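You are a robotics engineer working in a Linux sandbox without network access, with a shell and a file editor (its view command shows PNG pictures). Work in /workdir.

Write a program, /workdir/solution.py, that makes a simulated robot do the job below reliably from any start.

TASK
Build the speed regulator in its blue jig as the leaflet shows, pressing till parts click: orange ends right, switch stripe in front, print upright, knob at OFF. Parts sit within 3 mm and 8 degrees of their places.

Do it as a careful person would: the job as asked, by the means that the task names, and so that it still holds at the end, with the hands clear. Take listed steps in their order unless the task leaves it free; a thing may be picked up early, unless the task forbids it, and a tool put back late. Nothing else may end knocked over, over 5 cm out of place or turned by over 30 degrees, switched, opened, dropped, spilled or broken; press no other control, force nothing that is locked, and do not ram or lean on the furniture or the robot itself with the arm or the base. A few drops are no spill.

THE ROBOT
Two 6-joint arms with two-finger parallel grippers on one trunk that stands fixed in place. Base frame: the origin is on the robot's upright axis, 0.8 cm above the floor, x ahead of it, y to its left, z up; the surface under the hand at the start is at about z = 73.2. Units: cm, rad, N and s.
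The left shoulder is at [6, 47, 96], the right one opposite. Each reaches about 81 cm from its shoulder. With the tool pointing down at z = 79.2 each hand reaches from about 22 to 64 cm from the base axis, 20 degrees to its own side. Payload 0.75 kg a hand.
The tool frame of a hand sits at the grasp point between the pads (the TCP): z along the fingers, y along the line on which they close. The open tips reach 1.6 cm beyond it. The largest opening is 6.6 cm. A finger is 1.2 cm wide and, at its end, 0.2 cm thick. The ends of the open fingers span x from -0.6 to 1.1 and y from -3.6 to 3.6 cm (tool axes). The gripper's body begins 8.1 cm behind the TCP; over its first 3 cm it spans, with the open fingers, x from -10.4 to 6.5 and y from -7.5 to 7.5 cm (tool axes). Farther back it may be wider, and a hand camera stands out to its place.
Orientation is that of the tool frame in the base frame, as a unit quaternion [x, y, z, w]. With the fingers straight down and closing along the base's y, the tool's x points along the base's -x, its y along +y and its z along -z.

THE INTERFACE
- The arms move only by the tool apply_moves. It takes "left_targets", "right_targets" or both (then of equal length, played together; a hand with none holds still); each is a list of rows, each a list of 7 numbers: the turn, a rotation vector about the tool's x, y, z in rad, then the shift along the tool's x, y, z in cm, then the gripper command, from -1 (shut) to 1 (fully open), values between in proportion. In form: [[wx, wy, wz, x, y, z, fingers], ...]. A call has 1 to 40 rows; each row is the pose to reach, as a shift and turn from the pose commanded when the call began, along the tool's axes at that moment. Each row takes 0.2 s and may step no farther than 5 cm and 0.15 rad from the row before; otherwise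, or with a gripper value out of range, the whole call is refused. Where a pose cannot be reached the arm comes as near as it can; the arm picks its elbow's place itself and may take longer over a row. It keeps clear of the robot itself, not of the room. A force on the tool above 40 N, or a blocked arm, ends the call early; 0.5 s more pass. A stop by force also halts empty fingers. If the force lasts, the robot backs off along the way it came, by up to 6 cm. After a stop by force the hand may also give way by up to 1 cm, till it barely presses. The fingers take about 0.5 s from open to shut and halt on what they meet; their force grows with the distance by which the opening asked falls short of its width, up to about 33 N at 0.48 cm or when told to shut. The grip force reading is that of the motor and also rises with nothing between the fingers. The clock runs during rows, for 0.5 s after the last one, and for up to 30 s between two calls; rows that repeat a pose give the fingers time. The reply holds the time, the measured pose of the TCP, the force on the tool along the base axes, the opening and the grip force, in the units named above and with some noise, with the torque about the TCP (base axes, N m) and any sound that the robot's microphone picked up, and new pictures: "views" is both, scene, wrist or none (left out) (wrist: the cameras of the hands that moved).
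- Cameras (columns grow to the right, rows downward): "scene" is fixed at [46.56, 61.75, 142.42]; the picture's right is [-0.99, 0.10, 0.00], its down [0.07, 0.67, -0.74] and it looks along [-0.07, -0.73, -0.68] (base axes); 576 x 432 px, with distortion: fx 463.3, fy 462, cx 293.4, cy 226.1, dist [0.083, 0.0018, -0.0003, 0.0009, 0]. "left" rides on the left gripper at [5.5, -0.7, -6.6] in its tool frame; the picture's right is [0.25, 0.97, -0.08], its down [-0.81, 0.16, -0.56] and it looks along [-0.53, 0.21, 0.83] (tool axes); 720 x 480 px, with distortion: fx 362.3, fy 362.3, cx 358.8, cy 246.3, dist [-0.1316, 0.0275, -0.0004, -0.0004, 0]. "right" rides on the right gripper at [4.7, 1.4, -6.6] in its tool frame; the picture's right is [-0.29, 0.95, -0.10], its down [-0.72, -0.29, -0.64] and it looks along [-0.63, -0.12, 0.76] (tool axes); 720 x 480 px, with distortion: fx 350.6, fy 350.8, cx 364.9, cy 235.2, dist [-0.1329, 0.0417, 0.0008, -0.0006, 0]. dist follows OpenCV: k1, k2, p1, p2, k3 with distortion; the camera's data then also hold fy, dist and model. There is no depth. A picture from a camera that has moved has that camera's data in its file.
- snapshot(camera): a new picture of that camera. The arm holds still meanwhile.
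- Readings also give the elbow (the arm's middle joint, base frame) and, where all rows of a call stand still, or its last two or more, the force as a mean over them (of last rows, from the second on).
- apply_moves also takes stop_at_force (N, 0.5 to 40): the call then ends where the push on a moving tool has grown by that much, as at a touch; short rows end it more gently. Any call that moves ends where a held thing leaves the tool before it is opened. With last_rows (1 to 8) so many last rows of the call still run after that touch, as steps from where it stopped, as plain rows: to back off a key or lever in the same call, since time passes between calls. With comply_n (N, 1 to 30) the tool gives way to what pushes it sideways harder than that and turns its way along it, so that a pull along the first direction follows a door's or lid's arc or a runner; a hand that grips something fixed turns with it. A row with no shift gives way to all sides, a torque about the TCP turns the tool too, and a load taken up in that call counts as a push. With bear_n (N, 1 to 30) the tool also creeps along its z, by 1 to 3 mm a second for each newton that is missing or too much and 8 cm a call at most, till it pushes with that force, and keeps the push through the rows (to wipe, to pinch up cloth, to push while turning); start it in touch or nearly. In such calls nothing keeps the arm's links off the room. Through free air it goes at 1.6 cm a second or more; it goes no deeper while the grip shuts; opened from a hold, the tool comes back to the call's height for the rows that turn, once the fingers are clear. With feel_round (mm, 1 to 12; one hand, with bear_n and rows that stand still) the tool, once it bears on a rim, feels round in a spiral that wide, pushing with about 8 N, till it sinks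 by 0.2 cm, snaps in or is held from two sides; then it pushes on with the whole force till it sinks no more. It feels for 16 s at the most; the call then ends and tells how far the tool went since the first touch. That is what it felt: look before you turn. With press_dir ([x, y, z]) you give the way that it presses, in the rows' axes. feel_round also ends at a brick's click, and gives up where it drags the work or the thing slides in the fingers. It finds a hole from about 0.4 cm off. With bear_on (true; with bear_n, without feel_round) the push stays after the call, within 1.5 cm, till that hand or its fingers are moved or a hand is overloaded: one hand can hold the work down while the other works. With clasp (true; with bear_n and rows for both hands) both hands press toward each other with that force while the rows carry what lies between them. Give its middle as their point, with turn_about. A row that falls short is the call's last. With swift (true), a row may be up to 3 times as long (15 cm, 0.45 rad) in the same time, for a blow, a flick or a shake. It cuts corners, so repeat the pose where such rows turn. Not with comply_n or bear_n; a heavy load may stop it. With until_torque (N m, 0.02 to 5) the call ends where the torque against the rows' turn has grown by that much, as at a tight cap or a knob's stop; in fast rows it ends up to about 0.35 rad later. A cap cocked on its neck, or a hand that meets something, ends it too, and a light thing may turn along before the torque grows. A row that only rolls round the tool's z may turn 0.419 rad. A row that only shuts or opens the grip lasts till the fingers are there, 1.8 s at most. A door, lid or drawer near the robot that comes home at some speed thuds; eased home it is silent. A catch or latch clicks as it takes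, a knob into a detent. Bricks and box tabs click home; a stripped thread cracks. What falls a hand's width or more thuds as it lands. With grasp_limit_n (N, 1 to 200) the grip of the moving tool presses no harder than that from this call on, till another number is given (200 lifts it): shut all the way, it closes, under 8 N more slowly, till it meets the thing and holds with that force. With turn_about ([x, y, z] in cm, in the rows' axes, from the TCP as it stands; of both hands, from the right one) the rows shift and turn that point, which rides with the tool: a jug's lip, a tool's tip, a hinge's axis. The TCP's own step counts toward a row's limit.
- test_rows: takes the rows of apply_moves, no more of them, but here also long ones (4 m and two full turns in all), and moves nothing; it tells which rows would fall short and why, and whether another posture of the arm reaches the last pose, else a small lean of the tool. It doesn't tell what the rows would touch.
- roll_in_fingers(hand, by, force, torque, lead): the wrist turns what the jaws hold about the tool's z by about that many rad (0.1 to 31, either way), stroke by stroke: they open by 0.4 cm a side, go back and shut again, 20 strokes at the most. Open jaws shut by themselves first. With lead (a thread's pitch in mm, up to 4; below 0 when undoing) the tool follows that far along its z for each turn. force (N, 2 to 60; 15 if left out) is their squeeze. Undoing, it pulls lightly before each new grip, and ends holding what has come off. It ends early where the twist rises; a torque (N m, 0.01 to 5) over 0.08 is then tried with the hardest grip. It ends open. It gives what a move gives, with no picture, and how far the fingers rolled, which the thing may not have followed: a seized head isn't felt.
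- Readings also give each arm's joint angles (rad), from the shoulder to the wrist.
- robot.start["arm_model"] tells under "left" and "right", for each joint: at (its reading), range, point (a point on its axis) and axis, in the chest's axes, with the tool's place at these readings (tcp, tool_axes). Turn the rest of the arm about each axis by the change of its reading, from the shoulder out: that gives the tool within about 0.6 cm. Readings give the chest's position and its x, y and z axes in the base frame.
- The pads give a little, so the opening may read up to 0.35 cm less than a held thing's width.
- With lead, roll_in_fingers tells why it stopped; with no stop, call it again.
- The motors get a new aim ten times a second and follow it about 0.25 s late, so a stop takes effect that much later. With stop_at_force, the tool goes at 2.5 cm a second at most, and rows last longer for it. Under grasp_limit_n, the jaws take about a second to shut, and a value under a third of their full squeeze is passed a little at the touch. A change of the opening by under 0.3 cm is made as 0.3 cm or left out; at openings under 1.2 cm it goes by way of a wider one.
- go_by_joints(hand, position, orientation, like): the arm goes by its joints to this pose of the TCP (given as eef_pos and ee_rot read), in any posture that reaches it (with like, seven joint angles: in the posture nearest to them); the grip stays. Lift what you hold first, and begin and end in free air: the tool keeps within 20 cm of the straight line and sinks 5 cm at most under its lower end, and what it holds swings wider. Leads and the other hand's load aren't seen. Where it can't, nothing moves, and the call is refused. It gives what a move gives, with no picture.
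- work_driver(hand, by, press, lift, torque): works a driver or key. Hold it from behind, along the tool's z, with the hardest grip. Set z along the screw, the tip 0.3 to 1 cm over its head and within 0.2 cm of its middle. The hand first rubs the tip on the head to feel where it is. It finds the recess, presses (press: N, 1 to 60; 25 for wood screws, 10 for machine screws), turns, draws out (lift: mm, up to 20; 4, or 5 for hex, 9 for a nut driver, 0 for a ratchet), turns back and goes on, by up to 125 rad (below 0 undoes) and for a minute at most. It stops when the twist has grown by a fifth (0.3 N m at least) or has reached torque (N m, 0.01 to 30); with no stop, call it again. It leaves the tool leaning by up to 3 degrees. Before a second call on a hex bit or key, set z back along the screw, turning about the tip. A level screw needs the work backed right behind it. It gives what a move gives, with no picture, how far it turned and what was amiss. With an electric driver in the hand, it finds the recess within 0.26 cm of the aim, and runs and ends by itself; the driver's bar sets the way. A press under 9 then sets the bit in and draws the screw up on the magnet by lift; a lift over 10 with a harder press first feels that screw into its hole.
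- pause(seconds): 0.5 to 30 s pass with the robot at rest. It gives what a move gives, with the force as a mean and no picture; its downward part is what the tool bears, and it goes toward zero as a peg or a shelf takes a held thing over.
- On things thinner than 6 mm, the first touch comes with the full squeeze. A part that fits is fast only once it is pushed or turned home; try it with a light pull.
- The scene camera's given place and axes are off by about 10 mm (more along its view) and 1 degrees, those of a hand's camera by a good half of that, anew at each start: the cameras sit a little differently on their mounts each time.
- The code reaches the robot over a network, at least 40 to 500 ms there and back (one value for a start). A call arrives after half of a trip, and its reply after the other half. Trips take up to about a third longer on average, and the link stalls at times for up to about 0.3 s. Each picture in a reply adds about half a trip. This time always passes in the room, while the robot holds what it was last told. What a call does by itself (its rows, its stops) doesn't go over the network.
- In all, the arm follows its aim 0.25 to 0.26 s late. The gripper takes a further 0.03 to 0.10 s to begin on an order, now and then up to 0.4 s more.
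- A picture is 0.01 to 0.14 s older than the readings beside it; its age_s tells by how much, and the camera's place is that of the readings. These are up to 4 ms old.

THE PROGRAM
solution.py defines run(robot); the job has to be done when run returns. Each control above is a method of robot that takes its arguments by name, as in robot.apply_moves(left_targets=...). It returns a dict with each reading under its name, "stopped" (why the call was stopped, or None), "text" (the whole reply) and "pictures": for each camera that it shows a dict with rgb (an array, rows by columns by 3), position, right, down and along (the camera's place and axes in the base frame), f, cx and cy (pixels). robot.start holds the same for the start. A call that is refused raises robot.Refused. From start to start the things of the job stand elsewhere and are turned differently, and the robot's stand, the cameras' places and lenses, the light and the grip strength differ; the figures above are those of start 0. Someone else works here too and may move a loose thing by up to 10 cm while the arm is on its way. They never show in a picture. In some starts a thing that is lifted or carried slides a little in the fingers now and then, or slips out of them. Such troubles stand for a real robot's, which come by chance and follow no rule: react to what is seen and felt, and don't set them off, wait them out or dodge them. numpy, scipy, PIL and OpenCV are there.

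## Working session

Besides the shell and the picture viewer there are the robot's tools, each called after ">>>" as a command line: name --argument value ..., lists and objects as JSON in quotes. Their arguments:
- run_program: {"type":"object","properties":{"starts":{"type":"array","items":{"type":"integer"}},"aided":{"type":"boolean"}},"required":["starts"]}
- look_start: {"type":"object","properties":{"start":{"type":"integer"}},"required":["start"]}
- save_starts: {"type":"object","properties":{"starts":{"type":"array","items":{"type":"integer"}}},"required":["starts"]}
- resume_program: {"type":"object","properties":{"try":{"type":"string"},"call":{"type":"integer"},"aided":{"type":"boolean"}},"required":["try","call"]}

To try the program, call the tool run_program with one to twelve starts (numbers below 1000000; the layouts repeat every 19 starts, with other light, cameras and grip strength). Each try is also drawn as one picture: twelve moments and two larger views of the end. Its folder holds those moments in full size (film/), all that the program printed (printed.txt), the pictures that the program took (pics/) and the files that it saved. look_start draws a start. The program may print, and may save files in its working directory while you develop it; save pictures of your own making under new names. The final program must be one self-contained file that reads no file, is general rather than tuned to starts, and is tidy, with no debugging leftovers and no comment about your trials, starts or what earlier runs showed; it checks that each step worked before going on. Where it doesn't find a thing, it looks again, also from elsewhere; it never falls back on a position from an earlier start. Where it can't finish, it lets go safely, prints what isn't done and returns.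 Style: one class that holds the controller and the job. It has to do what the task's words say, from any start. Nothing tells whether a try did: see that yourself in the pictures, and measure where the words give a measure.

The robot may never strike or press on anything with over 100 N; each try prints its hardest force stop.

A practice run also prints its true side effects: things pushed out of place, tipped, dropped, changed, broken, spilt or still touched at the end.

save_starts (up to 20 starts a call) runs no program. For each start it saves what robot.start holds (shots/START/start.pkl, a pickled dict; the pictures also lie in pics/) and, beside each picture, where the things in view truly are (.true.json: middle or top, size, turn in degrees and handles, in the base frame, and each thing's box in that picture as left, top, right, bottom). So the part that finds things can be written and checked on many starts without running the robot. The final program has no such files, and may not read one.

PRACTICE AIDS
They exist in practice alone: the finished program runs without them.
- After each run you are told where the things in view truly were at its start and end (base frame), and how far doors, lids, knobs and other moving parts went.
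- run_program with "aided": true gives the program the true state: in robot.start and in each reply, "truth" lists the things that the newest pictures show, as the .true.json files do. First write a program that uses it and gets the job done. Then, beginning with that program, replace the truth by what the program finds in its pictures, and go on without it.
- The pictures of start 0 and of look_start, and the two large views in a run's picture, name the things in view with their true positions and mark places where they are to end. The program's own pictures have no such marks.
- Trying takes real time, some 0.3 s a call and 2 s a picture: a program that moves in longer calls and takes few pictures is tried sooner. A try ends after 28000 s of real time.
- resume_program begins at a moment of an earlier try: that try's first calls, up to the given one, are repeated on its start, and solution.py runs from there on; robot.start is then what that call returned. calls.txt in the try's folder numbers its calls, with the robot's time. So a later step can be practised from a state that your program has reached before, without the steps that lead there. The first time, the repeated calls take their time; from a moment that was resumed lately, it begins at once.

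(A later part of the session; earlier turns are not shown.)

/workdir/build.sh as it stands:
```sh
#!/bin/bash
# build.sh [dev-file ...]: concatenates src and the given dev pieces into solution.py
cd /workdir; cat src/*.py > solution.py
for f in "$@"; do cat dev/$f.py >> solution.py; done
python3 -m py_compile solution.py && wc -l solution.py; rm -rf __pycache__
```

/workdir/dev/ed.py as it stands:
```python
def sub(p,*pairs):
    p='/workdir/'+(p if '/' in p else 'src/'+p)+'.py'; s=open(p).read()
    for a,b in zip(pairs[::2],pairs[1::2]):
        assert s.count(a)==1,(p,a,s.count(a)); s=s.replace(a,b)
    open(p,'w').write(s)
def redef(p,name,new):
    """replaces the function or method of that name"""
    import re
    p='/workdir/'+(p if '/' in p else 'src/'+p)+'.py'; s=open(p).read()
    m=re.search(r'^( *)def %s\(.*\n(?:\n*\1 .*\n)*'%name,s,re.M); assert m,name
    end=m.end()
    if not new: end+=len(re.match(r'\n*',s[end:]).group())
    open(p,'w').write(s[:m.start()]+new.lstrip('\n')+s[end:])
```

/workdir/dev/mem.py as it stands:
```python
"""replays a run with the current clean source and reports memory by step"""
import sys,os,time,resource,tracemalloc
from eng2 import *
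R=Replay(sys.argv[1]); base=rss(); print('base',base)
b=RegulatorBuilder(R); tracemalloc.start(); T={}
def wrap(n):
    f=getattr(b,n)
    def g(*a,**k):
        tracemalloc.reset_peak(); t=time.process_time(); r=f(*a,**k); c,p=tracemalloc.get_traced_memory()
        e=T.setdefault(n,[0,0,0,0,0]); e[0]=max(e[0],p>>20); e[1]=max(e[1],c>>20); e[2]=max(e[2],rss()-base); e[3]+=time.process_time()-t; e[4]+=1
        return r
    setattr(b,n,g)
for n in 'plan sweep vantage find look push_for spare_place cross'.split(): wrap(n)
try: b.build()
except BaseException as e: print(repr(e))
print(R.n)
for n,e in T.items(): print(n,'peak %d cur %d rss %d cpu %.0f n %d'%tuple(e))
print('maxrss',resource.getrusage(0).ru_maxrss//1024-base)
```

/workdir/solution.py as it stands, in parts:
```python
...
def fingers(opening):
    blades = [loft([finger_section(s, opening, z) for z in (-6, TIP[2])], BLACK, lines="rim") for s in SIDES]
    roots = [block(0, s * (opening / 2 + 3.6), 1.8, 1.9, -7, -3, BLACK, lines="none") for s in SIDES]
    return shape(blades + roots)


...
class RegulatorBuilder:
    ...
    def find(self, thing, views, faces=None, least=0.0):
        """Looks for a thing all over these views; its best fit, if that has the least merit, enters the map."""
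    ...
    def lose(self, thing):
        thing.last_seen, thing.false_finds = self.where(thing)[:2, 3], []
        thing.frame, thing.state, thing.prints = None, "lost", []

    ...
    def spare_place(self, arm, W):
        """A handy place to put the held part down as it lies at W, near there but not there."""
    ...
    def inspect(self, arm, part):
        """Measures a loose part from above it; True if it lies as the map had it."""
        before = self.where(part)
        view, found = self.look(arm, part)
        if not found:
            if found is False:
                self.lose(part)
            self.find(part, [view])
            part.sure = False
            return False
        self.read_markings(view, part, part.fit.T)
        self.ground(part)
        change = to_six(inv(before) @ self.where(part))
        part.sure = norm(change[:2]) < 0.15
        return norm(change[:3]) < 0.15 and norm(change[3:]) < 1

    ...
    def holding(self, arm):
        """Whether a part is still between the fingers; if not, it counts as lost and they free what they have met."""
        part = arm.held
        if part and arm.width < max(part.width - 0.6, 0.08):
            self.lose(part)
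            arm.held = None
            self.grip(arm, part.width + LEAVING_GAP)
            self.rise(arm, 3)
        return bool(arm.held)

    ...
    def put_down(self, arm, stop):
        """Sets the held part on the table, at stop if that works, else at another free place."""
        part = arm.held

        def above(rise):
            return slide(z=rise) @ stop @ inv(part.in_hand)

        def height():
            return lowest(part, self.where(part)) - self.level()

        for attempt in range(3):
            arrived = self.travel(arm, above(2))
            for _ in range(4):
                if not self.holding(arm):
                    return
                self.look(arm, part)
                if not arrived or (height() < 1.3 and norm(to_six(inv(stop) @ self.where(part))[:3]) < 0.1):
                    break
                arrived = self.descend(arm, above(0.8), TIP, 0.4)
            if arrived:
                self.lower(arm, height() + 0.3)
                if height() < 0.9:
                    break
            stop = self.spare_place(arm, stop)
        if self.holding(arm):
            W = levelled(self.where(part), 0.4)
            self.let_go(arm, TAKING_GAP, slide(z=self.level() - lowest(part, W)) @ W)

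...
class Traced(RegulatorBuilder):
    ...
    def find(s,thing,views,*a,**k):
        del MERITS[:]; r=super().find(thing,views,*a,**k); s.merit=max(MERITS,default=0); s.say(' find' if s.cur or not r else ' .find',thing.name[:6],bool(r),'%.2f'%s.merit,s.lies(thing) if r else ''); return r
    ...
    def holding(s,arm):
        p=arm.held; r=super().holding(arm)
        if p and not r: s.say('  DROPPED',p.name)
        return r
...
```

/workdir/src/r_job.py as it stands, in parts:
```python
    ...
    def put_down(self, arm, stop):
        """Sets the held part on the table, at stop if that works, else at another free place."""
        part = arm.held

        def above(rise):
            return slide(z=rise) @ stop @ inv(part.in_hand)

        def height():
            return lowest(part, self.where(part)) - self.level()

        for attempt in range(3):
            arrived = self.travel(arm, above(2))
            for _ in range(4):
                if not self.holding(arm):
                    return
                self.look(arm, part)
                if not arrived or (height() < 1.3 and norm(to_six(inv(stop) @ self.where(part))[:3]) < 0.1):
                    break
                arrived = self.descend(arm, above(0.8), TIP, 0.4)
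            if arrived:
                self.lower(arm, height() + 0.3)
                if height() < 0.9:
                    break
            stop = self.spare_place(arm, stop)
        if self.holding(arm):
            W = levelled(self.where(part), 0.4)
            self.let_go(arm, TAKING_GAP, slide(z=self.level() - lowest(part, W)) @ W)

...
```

```bash
cd /workdir; awk '$1>=180 && $1<=262' runs/035_start361/trace.txt | grep -v "\.track" | cut -c1-190 | head -60; cat dev/raw.py
```

```text
181   load
186   descend x5  [.07 .06 .02]
187   load
192   descend x5  [-.06 -.01 .02]
193   SLID 0.61 [-1.0 -10.5 .6][.30 -.01 -.28] -> [-.5 -10.4 .4][.33 .00 -.21]
195   SLID 0.69 [.0 32.9 -.3][-.69 .03 .20] -> [.4 32.6 -.3][-.69 .02 .18]
196   descend x1 BLOCKED [-2.28 3.30 .46]
197   SLID 0.64 [-.4 -22.0 -.0][.43 -.03 -.09] -> [.3 -22.3 .1][.34 .00 .29]
199   SLID 0.65 [-1.0 22.4 -.1][-.42 .00 -.07] -> [-.5 22.1 -.0][-.41 -.01 -.11]
200   descend x1 BLOCKED [-.86 1.41 .60]
201   SLID 0.67 [-.3 -22.0 -.1][.43 -.03 -.14] -> [.4 -22.2 .0][.35 .00 .26]
203   SLID 0.66 [-1.1 23.0 -.0][-.46 -.02 -.18] -> [-.6 22.7 .0][-.46 -.01 -.16]
204   descend x1 BLOCKED [.07 .17 .80]
205   SLID 0.70 [-.0 -22.5 -.1][.46 -.02 -.10] -> [.6 -22.7 .0][.36 .01 .32]
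207     grip z 2.34  F [0 1 0] w 3.38
208 PLAN red capacitor at[33.03 7.89 .86] up[.00 .00 1.00] z[-.00 .00] yaw 120 left cost 2.8 w 2.0 lean 16 seat
210   track red ca False 0.05 -0.87 1.00 [.9 1.5 1.7][.37 -.06 -.02]
210   marks False [.0 .0 .0 .0] 
210  find red ca True 0.91 at[32.22 9.25 .45] up[-1.00 .00 -.00] z[-.50 .87] yaw 120
212   track red ca True 0.84 0.92 1.00 [.5 .2 .3][.06 .02 -.11]
212  find red ca True 0.84 at[32.22 9.24 .45] up[-1.00 .00 -.00] z[-.48 .88] yaw 119
212  EXAMINED at[32.22 9.24 .45] up[-1.00 .00 -.00] z[-.48 .88] yaw 119 
212 PLAN red capacitor at[32.22 9.24 .45] up[-1.00 .00 -.00] z[-.48 .88] yaw 119 left cost 48.6 w 1.7 lean 4 stop [48 29] up[-1.00 -.00 -.00]
214   track red ca True 0.90 0.95 1.00 [-1.3 -.1 .1][.05 -.08 .02]
216   track red ca True 0.86 0.95 1.00 [-1.0 -.6 .3][.07 -.05 -.01]
218   descend x2  [-.08 .04 -.05]
219     nudge tipz 0.24 [-.02 -.11 -.30] F [-2 2 2] w 3.07
220     grip tipz 0.24  F [-3 2 2] w 1.59
221   load 0.51 [-.0 -.0 .2][.07 .01 -.02] -> [.0 .0 .0][.01 .03 -.01]
224   load
225   descend x1  [.01 .11 -.08]
226   load
227     nudge z 0.86 [-.04 .00 -.31] F [1 -0 1] w 1.59
228     nudge z 0.61 [-.04 .02 -.25] F [2 -0 1] w 1.59
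229     nudge z 0.45 [.02 .03 -.16] F [1 1 5] w 1.59
231     grip z 0.37  F [2 -2 -0] w 3.07
234   track red ca True 0.75 0.90 1.00 [-.1 .4 .2][.13 .11 -.17]
234  find red ca False 0.66 
234  EXAMINED at[47.98 30.20 .45] up[-1.00 .00 -.00] z[.49 .87] yaw 60 
234 PLAN red capacitor at[47.98 30.20 .45] up[-1.00 .00 -.00] z[.49 .87] yaw 60 left cost 9.9 w 2.0 lean -40 stop [28 15] up[-.17 -.00 .99]
236   track red ca True 0.84 0.90 1.00 [-1.0 -.1 -.1][.09 -.04 -.11]
238   track red ca True 0.81 0.90 1.00 [.1 -.6 .0][.02 .02 -.05]
240   descend x2  [.01 .01 .04]
241     nudge tipz 0.44 [.07 .04 -.47] F [-3 0 3] w 3.38
242     grip tipz 0.44  F [-2 0 2] w 1.87
243   load 0.69 [-.0 -.8 .2][.04 .01 -.01] -> [.0 -.4 .1][.03 .01 .01]
246   SLID 0.87 [-.6 -.2 .1][.17 -.02 -.15] -> [-.0 -.4 .0][.09 .01 .04]
247   descend x1  [-.09 -.03 .01]
248   SLID 0.87 [-1.4 .5 -.2][.08 -.06 -.22] -> [-.2 .1 -.0][-.01 -.01 .00]
249     nudge z 0.46 [-.01 -.03 -.42] F [-3 4 2] w 1.87
250     nudge z 0.16 [-.01 -.04 -.30] F [-2 5 3] w 1.87
251     nudge z 0.16 [.02 -.03 -.01] F [-4 10 12] w 1.87
253     grip z 0.20  F [0 1 -0] w 3.38
256   track red ca True 0.93 0.92 1.00 [-.2 .2 .2][-.29 .07 -.13]
256  find red ca False 0.86 
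256  EXAMINED at[28.13 14.50 .86] up[-.00 -.00 1.00] z[-.00 .00] yaw 120 
256 PLAN red capacitor at[28.13 14.50 .86] up[-.00 -.00 1.00] z[-.00 .00] yaw 120 left cost 3.3 w 2.0 lean 16 seat
258   track red ca True 0.70 0.92 1.00 [-.3 .0 -.0][.02 -.03 -.06]
260   track red ca True 0.72 0.92 1.00 [-.6 -.1 .0][-.04 -.04 -.12]
262   descend x2  [-.12 -.05 .07]
from eng2 import *
L=load(sys.argv[1]); prev={}
for n in range(int(sys.argv[2]),int(sys.argv[3])+1):
    name,kw,r=L[n]
    if name!='apply_moves': continue
    h=list(kw)[0].split('_')[0]; rows=np.array(kw[h+'_targets']); R=Rotation.from_quat(r[h+'_ee_rot']).as_matrix(); p=np.array(r[h+'_eef_pos']); q=np.array(r[h+'_joint angles'])[JOINTS]
    print(n,h[0],len(rows),'t %.1f'%r['time_s'],'cmd',(R@rows[-1,3:6]).round(2),'moved',(p-prev.get(h,(p,q))[0]).round(2),'dq',((q-prev.get(h,(p,q))[1])*1000).round(0),'F',r[h+'_force'],r['text'].split('\n')[0][:60] if r['stopped'] else ''); prev[h]=p,q
print(q)
```

```bash
cd /workdir/dev; python3 - <<'E'
from ed import *
sub('r_job','''        if part and arm.width < max(part.width - 0.6, 0.08):
            self.lose(part)
''','''        if part and arm.width < max(part.width - 0.6, 0.08):
            print(f"The {part.name} slipped out of the fingers.")
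            self.lose(part)
''','''        if self.holding(arm):
            self.put_down(arm, self.spare_place(''','''        if self.holding(arm):
            print(f"The {arm.held.name} is not seated and goes back to the table.")
            self.put_down(arm, self.spare_place(''','''            if found is False:
                self.lose(part)
            self.find(part, [view])''','''            if found is False:
                print(f"The {part.name} no longer lies as it did.")
                self.lose(part)
            self.find(part, [view])''')
E
cd ..; ./build.sh; awk 'length>120' solution.py; grep -n "print(" solution.py; python3 - <<'E'
import ast,re,collections
s=open('/workdir/solution.py').read(); t=ast.parse(s)
names=collections.Counter(re.findall(r'[A-Za-z_]\w*',s))
defs=[n.name for n in ast.walk(t) if isinstance(n,(ast.FunctionDef,ast.ClassDef))]+[n.id for n in ast.walk(t) if isinstance(n,ast.Name) and isinstance(n.ctx,ast.Store)]+[n.attr for n in ast.walk(t) if isinstance(n,ast.Attribute) and isinstance(n.ctx,ast.Store)]
print('once:',sorted({d for d in defs if names[d]<2}))
for f in ast.walk(t):
    if isinstance(f,ast.FunctionDef):
        st={n.id for n in ast.walk(f) if isinstance(n,ast.Name) and isinstance(n.ctx,ast.Store)}|{a.arg for a in f.args.args}
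        ld={n.id for n in ast.walk(f) if isinstance(n,ast.Name) and isinstance(n.ctx,ast.Load)}
        u=st-ld-{'_','self'}
        if u: print(f.name,u)
E
grep -n "\.fit\b" solution.py
```

```text
1957 solution.py
1685:                print(f"The {part.name} no longer lies as it did.")
1733:            print(f"The {part.name} slipped out of the fingers.")
1839:            print(f"The {arm.held.name} is not seated and goes back to the table.")
1939:                print(f"The {arm.name} hand could not withdraw as planned: {trouble}")
1949:            print(f"Cannot go on: {trouble}")
1953:        print("Not done: " + "; ".join(missing) if missing else "The speed regulator is built.")
once: ['__init__', 'run']
put_down {'attempt'}
1315:        thing.fit = fit
1345:        part.fit = fit
1518:            if self.find(part, [view], least=part.fit.score * part.fit.agreement + 0.05 if found else 0) or found:
1690:        self.read_markings(view, part, part.fit.T)
1908:            self.fit(plan.arm, plan.seat)
```

```bash
cd /workdir/dev; python3 - <<'E'
from ed import *
sub('p_see','''        part.fit = fit
''','')
sub('r_job','''        for attempt in range(3):
            arrived''','''        for _ in range(3):
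            arrived''')
E
cd ..; ./build.sh; export OMP_NUM_THREADS=1 OPENBLAS_NUM_THREADS=1; cd dev; (python3 mem.py 035_start354 | head -6 > /tmp/a.txt &) ; python3 mem.py 035_start361 | head -8; cat /tmp/a.txt
```

```text
1956 solution.py
base 140
The red capacitor is not seated and goes back to the table.
The red capacitor no longer lies as it did.
The switch is not seated and goes back to the table.
The knob is not seated and goes back to the table.
The speed regulator is built.
515
cross peak 90 cur 89 rss 136 cpu 9 n 67
base 122
The backplate slipped out of the fingers.
The speed regulator is built.
315
cross peak 90 cur 89 rss 103 cpu 6 n 41
sweep peak 90 cur 85 rss 103 cpu 2 n 10
```

>>> run_program --starts '[371,372,373,374,375,376,377,378,379,380,381,382]'

```text
start 371: the program ran to its end; ended at 788 s after 368 calls; force stops 0; side effects: none; picture: runs/036_start371/film.png
truly, at the start (base frame, cm): regulator backplate middle [40.5, 19.0, 74.7], turned -53.0 degrees; circuit board middle [57.2, 27.5, 76.0], turned -87.0 degrees; yellow capacitor middle [46.6, -4.5, 74.7], turned -60.0 degrees; red capacitor middle [46.6, -18.9, 74.8], turned 89.0 degrees; blue capacitor middle [45.8, -12.9, 74.9], turned 116.0 degrees; rotary switch middle [43.9, -28.0, 75.9], turned -73.0 degrees; regulator cover middle [57.3, -13.5, 75.1], turned -67.0 degrees; regulator knob middle [69.1, -17.6, 74.8], turned -57.0 degrees
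truly, at the end (base frame, cm): regulator backplate middle [51.4, 7.1, 75.7], turned -87.0 degrees; regulator cover middle [51.4, 7.1, 77.2], turned -86.0 degrees; regulator knob middle [51.5, 7.1, 79.5], turned -88.0 degrees
The cover no longer lies as it did.
The speed regulator is built.

start 372: the program ran to its end; ended at 684 s after 347 calls; force stops 0; side effects: none; picture: runs/036_start372/film.png
truly, at the start (base frame, cm): regulator backplate middle [43.3, 11.3, 75.7], turned -69.0 degrees; circuit board middle [60.2, 23.0, 77.0], turned -91.0 degrees; yellow capacitor middle [35.3, 1.3, 75.6], turned -67.0 degrees; red capacitor middle [57.6, -30.0, 75.7], turned 59.0 degrees; blue capacitor middle [48.0, -21.1, 75.8], turned -75.0 degrees; rotary switch middle [42.7, -23.1, 76.9], turned -58.0 degrees; regulator cover middle [61.2, -13.6, 76.1], turned -105.0 degrees; regulator knob middle [51.9, -19.1, 75.7], turned -145.0 degrees
truly, at the end (base frame, cm): regulator backplate middle [53.0, 3.1, 76.7], turned -91.0 degrees; rotary switch middle [53.1, 3.1, 78.8], turned -91.0 degrees; regulator cover middle [53.0, 3.1, 78.2], turned -91.0 degrees; regulator knob middle [53.1, 3.1, 80.5], turned -91.0 degrees
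The speed regulator is built.

start 373: the program ran to its end; ended at 719 s after 377 calls; force stops 0; side effects: none; picture: runs/036_start373/film.png
truly, at the start (base frame, cm): regulator backplate middle [62.0, 15.5, 75.5], turned -116.0 degrees; circuit board middle [64.6, -18.9, 74.4], turned -108.0 degrees; yellow capacitor middle [45.2, -23.1, 74.2], turned -107.0 degrees; red capacitor middle [38.9, -17.6, 74.3], turned 111.0 degrees; blue capacitor middle [52.1, -18.0, 74.4], turned 115.0 degrees; rotary switch middle [46.2, -31.5, 75.5], turned -105.0 degrees; regulator cover middle [49.2, 16.7, 74.7], turned -107.0 degrees; regulator knob middle [57.6, -37.5, 74.3], turned -99.0 degrees
truly, at the end (base frame, cm): regulator backplate middle [52.5, -5.1, 75.3], turned -100.0 degrees; circuit board middle [52.5, -5.0, 76.1], turned -100.0 degrees; yellow capacitor middle [53.2, -1.4, 76.1], turned 80.0 degrees; red capacitor middle [53.0, -2.8, 76.2], turned -99.0 degrees; regulator cover middle [52.5, -5.1, 76.8], turned -100.0 degrees; regulator knob middle [52.5, -5.0, 79.0], turned -102.0 degrees
The backplate slipped out of the fingers.
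The red capacitor is not seated and goes back to the table.
The cover is not seated and goes back to the table.
The speed regulator is built.

start 374: the program ran to its end; ended at 538 s after 277 calls; force stops 0; side effects: none; picture: runs/036_start374/film.png
truly, at the start (base frame, cm): regulator backplate middle [59.7, 22.8, 76.4], turned -85.0 degrees; circuit board middle [54.8, -21.4, 75.4], turned 101.0 degrees; yellow capacitor middle [35.8, -0.1, 75.3], turned -80.0 degrees; red capacitor middle [37.2, -24.2, 75.4], turned -124.0 degrees; blue capacitor middle [38.9, -6.9, 75.5], turned -130.0 degrees; rotary switch middle [47.6, -25.7, 76.5], turned -108.0 degrees; regulator cover middle [44.2, 22.4, 75.7], turned 82.0 degrees; regulator knob middle [42.3, -30.4, 75.4], turned -115.0 degrees
truly, at the end (base frame, cm): regulator backplate middle [51.6, 1.5, 76.3], turned -96.0 degrees; rotary switch middle [51.6, 1.5, 78.4], turned -96.0 degrees; regulator cover middle [51.6, 1.5, 77.8], turned -96.0 degrees; regulator knob middle [51.6, 1.5, 80.1], turned -97.0 degrees
The backplate slipped out of the fingers.
The speed regulator is built.

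start 375: the program ran to its end; ended at 480 s after 274 calls; force stops 0; side effects: none; picture: runs/036_start375/film.png
truly, at the start (base frame, cm): regulator backplate middle [66.0, 11.3, 76.9], turned 61.0 degrees; circuit board middle [55.8, 17.8, 75.8], turned 123.0 degrees; yellow capacitor middle [37.7, -10.6, 75.7], turned -65.0 degrees; red capacitor middle [58.6, -35.1, 75.8], turned -66.0 degrees; blue capacitor middle [44.9, -12.8, 75.9], turned -77.0 degrees; rotary switch middle [51.4, -22.3, 76.9], turned -57.0 degrees; regulator cover middle [59.5, -24.4, 76.1], turned -102.0 degrees; regulator knob middle [34.8, -21.9, 75.8], turned -58.0 degrees
truly, at the end (base frame, cm): regulator backplate middle [55.0, -4.7, 76.7], turned -101.0 degrees; circuit board middle [55.0, -4.7, 77.5], turned -101.0 degrees; yellow capacitor middle [55.7, -1.0, 77.6], turned 79.0 degrees; blue capacitor middle [54.6, -6.8, 77.8], turned -102.0 degrees; regulator cover middle [55.0, -4.7, 78.2], turned -101.0 degrees; regulator knob middle [55.0, -4.7, 80.5], turned -102.0 degrees
The speed regulator is built.

start 376: the program ran to its end; ended at 673 s after 369 calls; force stops 0; side effects: none; picture: runs/036_start376/film.png
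truly, at the start (base frame, cm): regulator backplate middle [55.2, -30.2, 75.4], turned 98.0 degrees; circuit board middle [63.2, 13.0, 76.7], turned -101.0 degrees; yellow capacitor middle [31.4, -4.8, 75.4], turned -120.0 degrees; red capacitor middle [38.4, -18.9, 75.5], turned -109.0 degrees; blue capacitor middle [48.0, -30.9, 75.6], turned 78.0 degrees; rotary switch middle [37.8, -31.4, 76.6], turned -121.0 degrees; regulator cover middle [41.0, 5.4, 75.8], turned 90.0 degrees; regulator knob middle [38.6, -24.9, 75.5], turned -120.0 degrees
truly, at the end (base frame, cm): regulator backplate middle [52.4, -5.3, 76.4], turned -101.0 degrees; circuit board middle [52.4, -5.2, 77.2], turned -101.0 degrees; yellow capacitor middle [53.1, -1.6, 77.3], turned 78.0 degrees; blue capacitor middle [52.0, -7.4, 77.5], turned 79.0 degrees; regulator cover middle [52.4, -5.3, 77.9], turned -101.0 degrees; regulator knob middle [52.4, -5.2, 80.2], turned -102.0 degrees
The knob is not seated and goes back to the table.
The speed regulator is built.

start 377: the program ran to its end; ended at 570 s after 279 calls; force stops 0; side effects: none; picture: runs/036_start377/film.png
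truly, at the start (base frame, cm): regulator backplate middle [50.1, -27.0, 75.4], turned -101.0 degrees; circuit board middle [63.4, 11.9, 76.5], turned -111.0 degrees; yellow capacitor middle [43.7, -8.3, 75.4], turned -95.0 degrees; red capacitor middle [44.5, -35.3, 75.5], turned 81.0 degrees; blue capacitor middle [57.2, -29.6, 75.6], turned -94.0 degrees; rotary switch middle [33.8, -36.7, 76.6], turned -138.0 degrees; regulator cover middle [47.3, 8.6, 75.8], turned -136.0 degrees; regulator knob middle [37.5, -10.5, 75.5], turned -82.0 degrees
truly, at the end (base frame, cm): regulator backplate middle [52.2, -7.2, 76.4], turned -104.0 degrees; circuit board middle [52.2, -7.1, 77.2], turned -105.0 degrees; regulator cover middle [52.2, -7.2, 77.9], turned -104.0 degrees; regulator knob middle [52.2, -7.1, 80.2], turned -102.0 degrees
The speed regulator is built.

start 378: the program ran to its end; ended at 740 s after 355 calls; force stops 0; side effects: none; picture: runs/036_start378/film.png
truly, at the start (base frame, cm): regulator backplate middle [57.8, 29.4, 75.5], turned 82.0 degrees; circuit board middle [64.4, -5.6, 74.4], turned 68.0 degrees; yellow capacitor middle [44.2, -7.3, 74.2], turned -123.0 degrees; red capacitor middle [60.3, -14.2, 74.3], turned 75.0 degrees; blue capacitor middle [59.2, -24.6, 74.4], turned 97.0 degrees; rotary switch middle [41.2, -21.2, 75.5], turned -65.0 degrees; regulator cover middle [38.1, 25.2, 74.7], turned -72.0 degrees; regulator knob middle [36.6, 1.5, 74.3], turned -77.0 degrees
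truly, at the end (base frame, cm): regulator backplate middle [54.1, 8.4, 75.3], turned -85.0 degrees; regulator cover middle [54.1, 8.4, 76.8], turned -85.0 degrees; regulator knob middle [54.1, 8.4, 79.0], turned -86.0 degrees
The speed regulator is built.

start 379: the program ran to its end; ended at 937 s after 429 calls; force stops 0; side effects: none; picture: runs/036_start379/film.png
truly, at the start (base frame, cm): regulator backplate middle [58.3, 27.1, 75.4], turned 102.0 degrees; circuit board middle [63.2, -14.0, 74.3], turned -104.0 degrees; yellow capacitor middle [36.4, -1.2, 74.2], turned 116.0 degrees; red capacitor middle [44.9, -9.1, 74.3], turned 94.0 degrees; blue capacitor middle [51.5, -22.7, 74.4], turned -80.0 degrees; rotary switch middle [45.5, -25.1, 75.4], turned -102.0 degrees; regulator cover middle [41.1, 15.2, 74.6], turned 72.0 degrees; regulator knob middle [59.1, -25.0, 74.3], turned -113.0 degrees
truly, at the end (base frame, cm): regulator backplate middle [52.6, 6.5, 75.2], turned -90.0 degrees; regulator cover middle [52.6, 6.5, 76.7], turned -90.0 degrees; regulator knob middle [52.7, 6.4, 79.0], turned -88.0 degrees
The speed regulator is built.

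start 380: the program ran to its end; ended at 625 s after 315 calls; force stops 0; side effects: none; picture: runs/036_start380/film.png
truly, at the start (base frame, cm): regulator backplate middle [60.2, 21.3, 75.2], turned 80.0 degrees; circuit board middle [56.5, -15.7, 74.1], turned -116.0 degrees; yellow capacitor middle [34.0, -6.1, 74.0], turned -88.0 degrees; red capacitor middle [38.5, -13.0, 74.1], turned 60.0 degrees; blue capacitor middle [46.4, -32.3, 74.2], turned -65.0 degrees; rotary switch middle [37.7, -20.7, 75.2], turned -95.0 degrees; regulator cover middle [40.8, 21.1, 74.4], turned 73.0 degrees; regulator knob middle [48.1, -10.0, 74.1], turned -79.0 degrees
truly, at the end (base frame, cm): regulator backplate middle [52.0, 3.1, 75.0], turned -94.0 degrees; rotary switch middle [52.0, 3.2, 77.1], turned -95.0 degrees; regulator cover middle [52.0, 3.1, 76.5], turned -94.0 degrees; regulator knob middle [52.0, 3.2, 78.8], turned -95.0 degrees
The speed regulator is built.

start 381: the program ran to its end; ended at 640 s after 348 calls; force stops 0; side effects: none; picture: runs/036_start381/film.png
truly, at the start (base frame, cm): regulator backplate middle [41.4, 36.6, 75.4], turned -94.0 degrees; circuit board middle [53.1, 34.5, 76.7], turned -86.0 degrees; yellow capacitor middle [46.0, -1.6, 75.3], turned -95.0 degrees; red capacitor middle [60.1, -13.2, 75.4], turned 111.0 degrees; blue capacitor middle [44.4, -7.1, 75.5], turned 98.0 degrees; rotary switch middle [56.4, -16.6, 76.6], turned -32.0 degrees; regulator cover middle [55.2, -4.0, 75.8], turned -92.0 degrees; regulator knob middle [37.7, -4.3, 75.4], turned -75.0 degrees
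truly, at the end (base frame, cm): regulator backplate middle [51.3, 13.0, 76.4], turned -80.0 degrees; regulator cover middle [51.3, 13.0, 77.9], turned -80.0 degrees; regulator knob middle [51.3, 13.0, 80.1], turned -79.0 degrees
The backplate no longer lies as it did.
The speed regulator is built.

start 382: the program ran to its end; ended at 638 s after 336 calls; force stops 0; side effects: none; picture: runs/036_start382/film.png
truly, at the start (base frame, cm): regulator backplate middle [52.5, 37.6, 75.0], turned 93.0 degrees; circuit board middle [58.8, -1.4, 73.9], turned -72.0 degrees; yellow capacitor middle [37.2, 3.6, 73.8], turned 73.0 degrees; red capacitor middle [42.5, 10.0, 73.9], turned 119.0 degrees; blue capacitor middle [57.3, -11.1, 74.0], turned -65.0 degrees; rotary switch middle [52.9, -15.5, 75.0], turned -104.0 degrees; regulator cover middle [36.4, 28.5, 74.2], turned 60.0 degrees; regulator knob middle [65.0, -18.2, 73.9], turned -88.0 degrees; regulator leaflet middle [76.6, 28.2, 86.3], turned -79.0 degrees
truly, at the end (base frame, cm): regulator backplate middle [51.8, 16.4, 74.8], turned -76.0 degrees; regulator cover middle [51.8, 16.4, 76.3], turned -76.0 degrees; regulator knob middle [51.8, 16.4, 78.6], turned -76.0 degrees
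The speed regulator is built.
```

```bash
cd /workdir; cmp solution.py runs/036_start382/solution.py && echo same; python3 - <<'E'
import cv2,glob,numpy as np
ims=[]
for r in range(371,383):
    im=cv2.resize(cv2.imread(sorted(glob.glob(f'runs/036_start{r}/pics/*.png'))[-1]),(420,280),interpolation=cv2.INTER_AREA)
    cv2.putText(im,str(r),(5,270),0,0.7,(0,255,255),2); ims.append(im)
cv2.imwrite('/tmp/ends_036.png',np.vstack([np.hstack(ims[k:k+4]) for k in (0,4,8)]))
E
```

```text
same
```

View /tmp/ends_036.png

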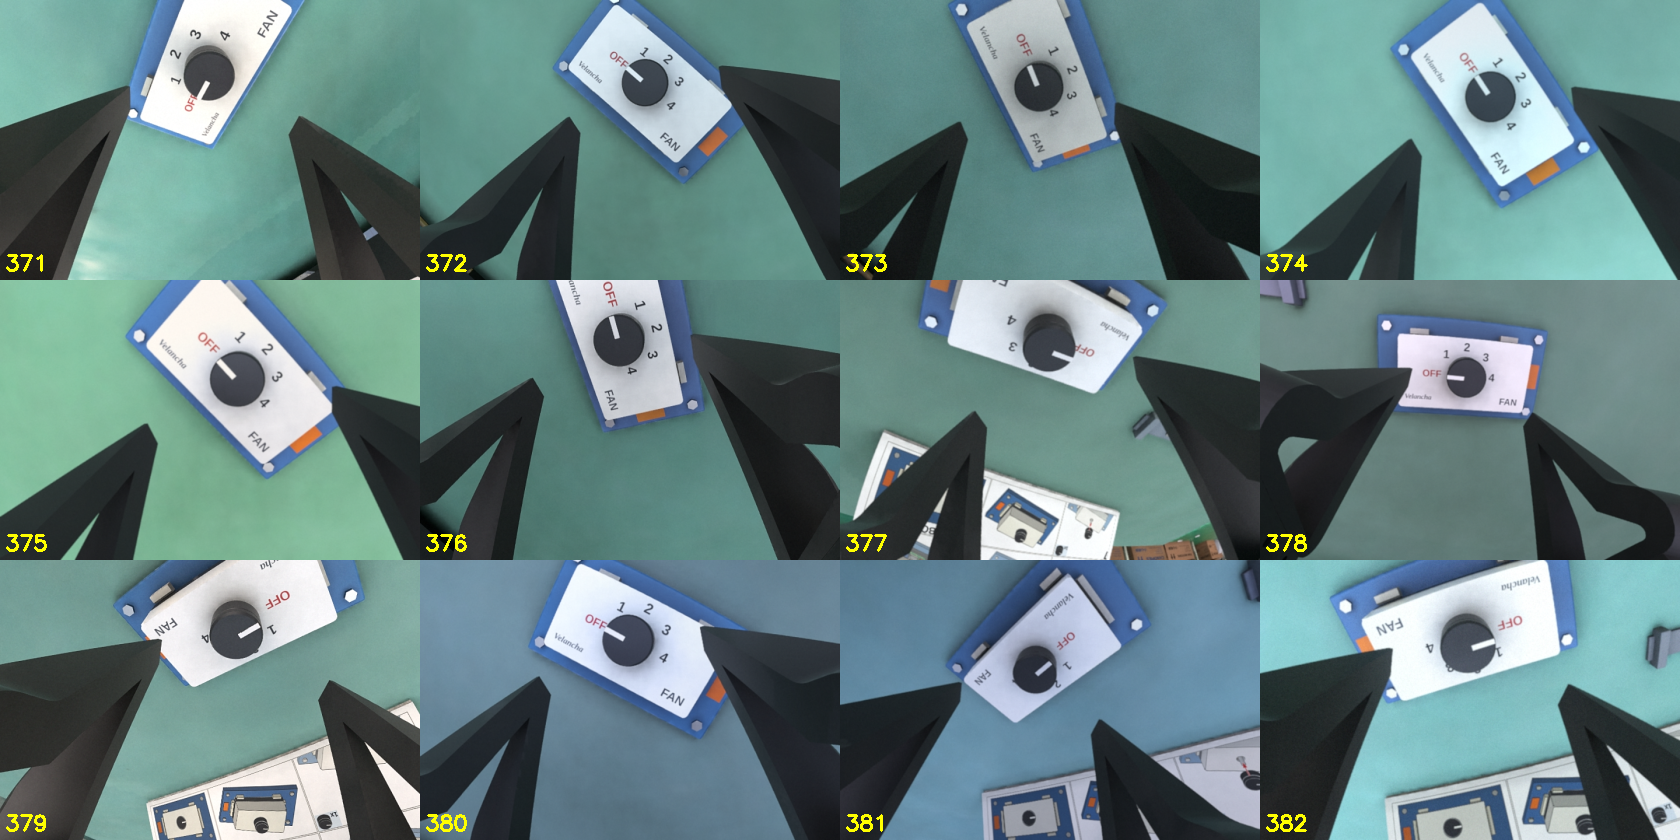

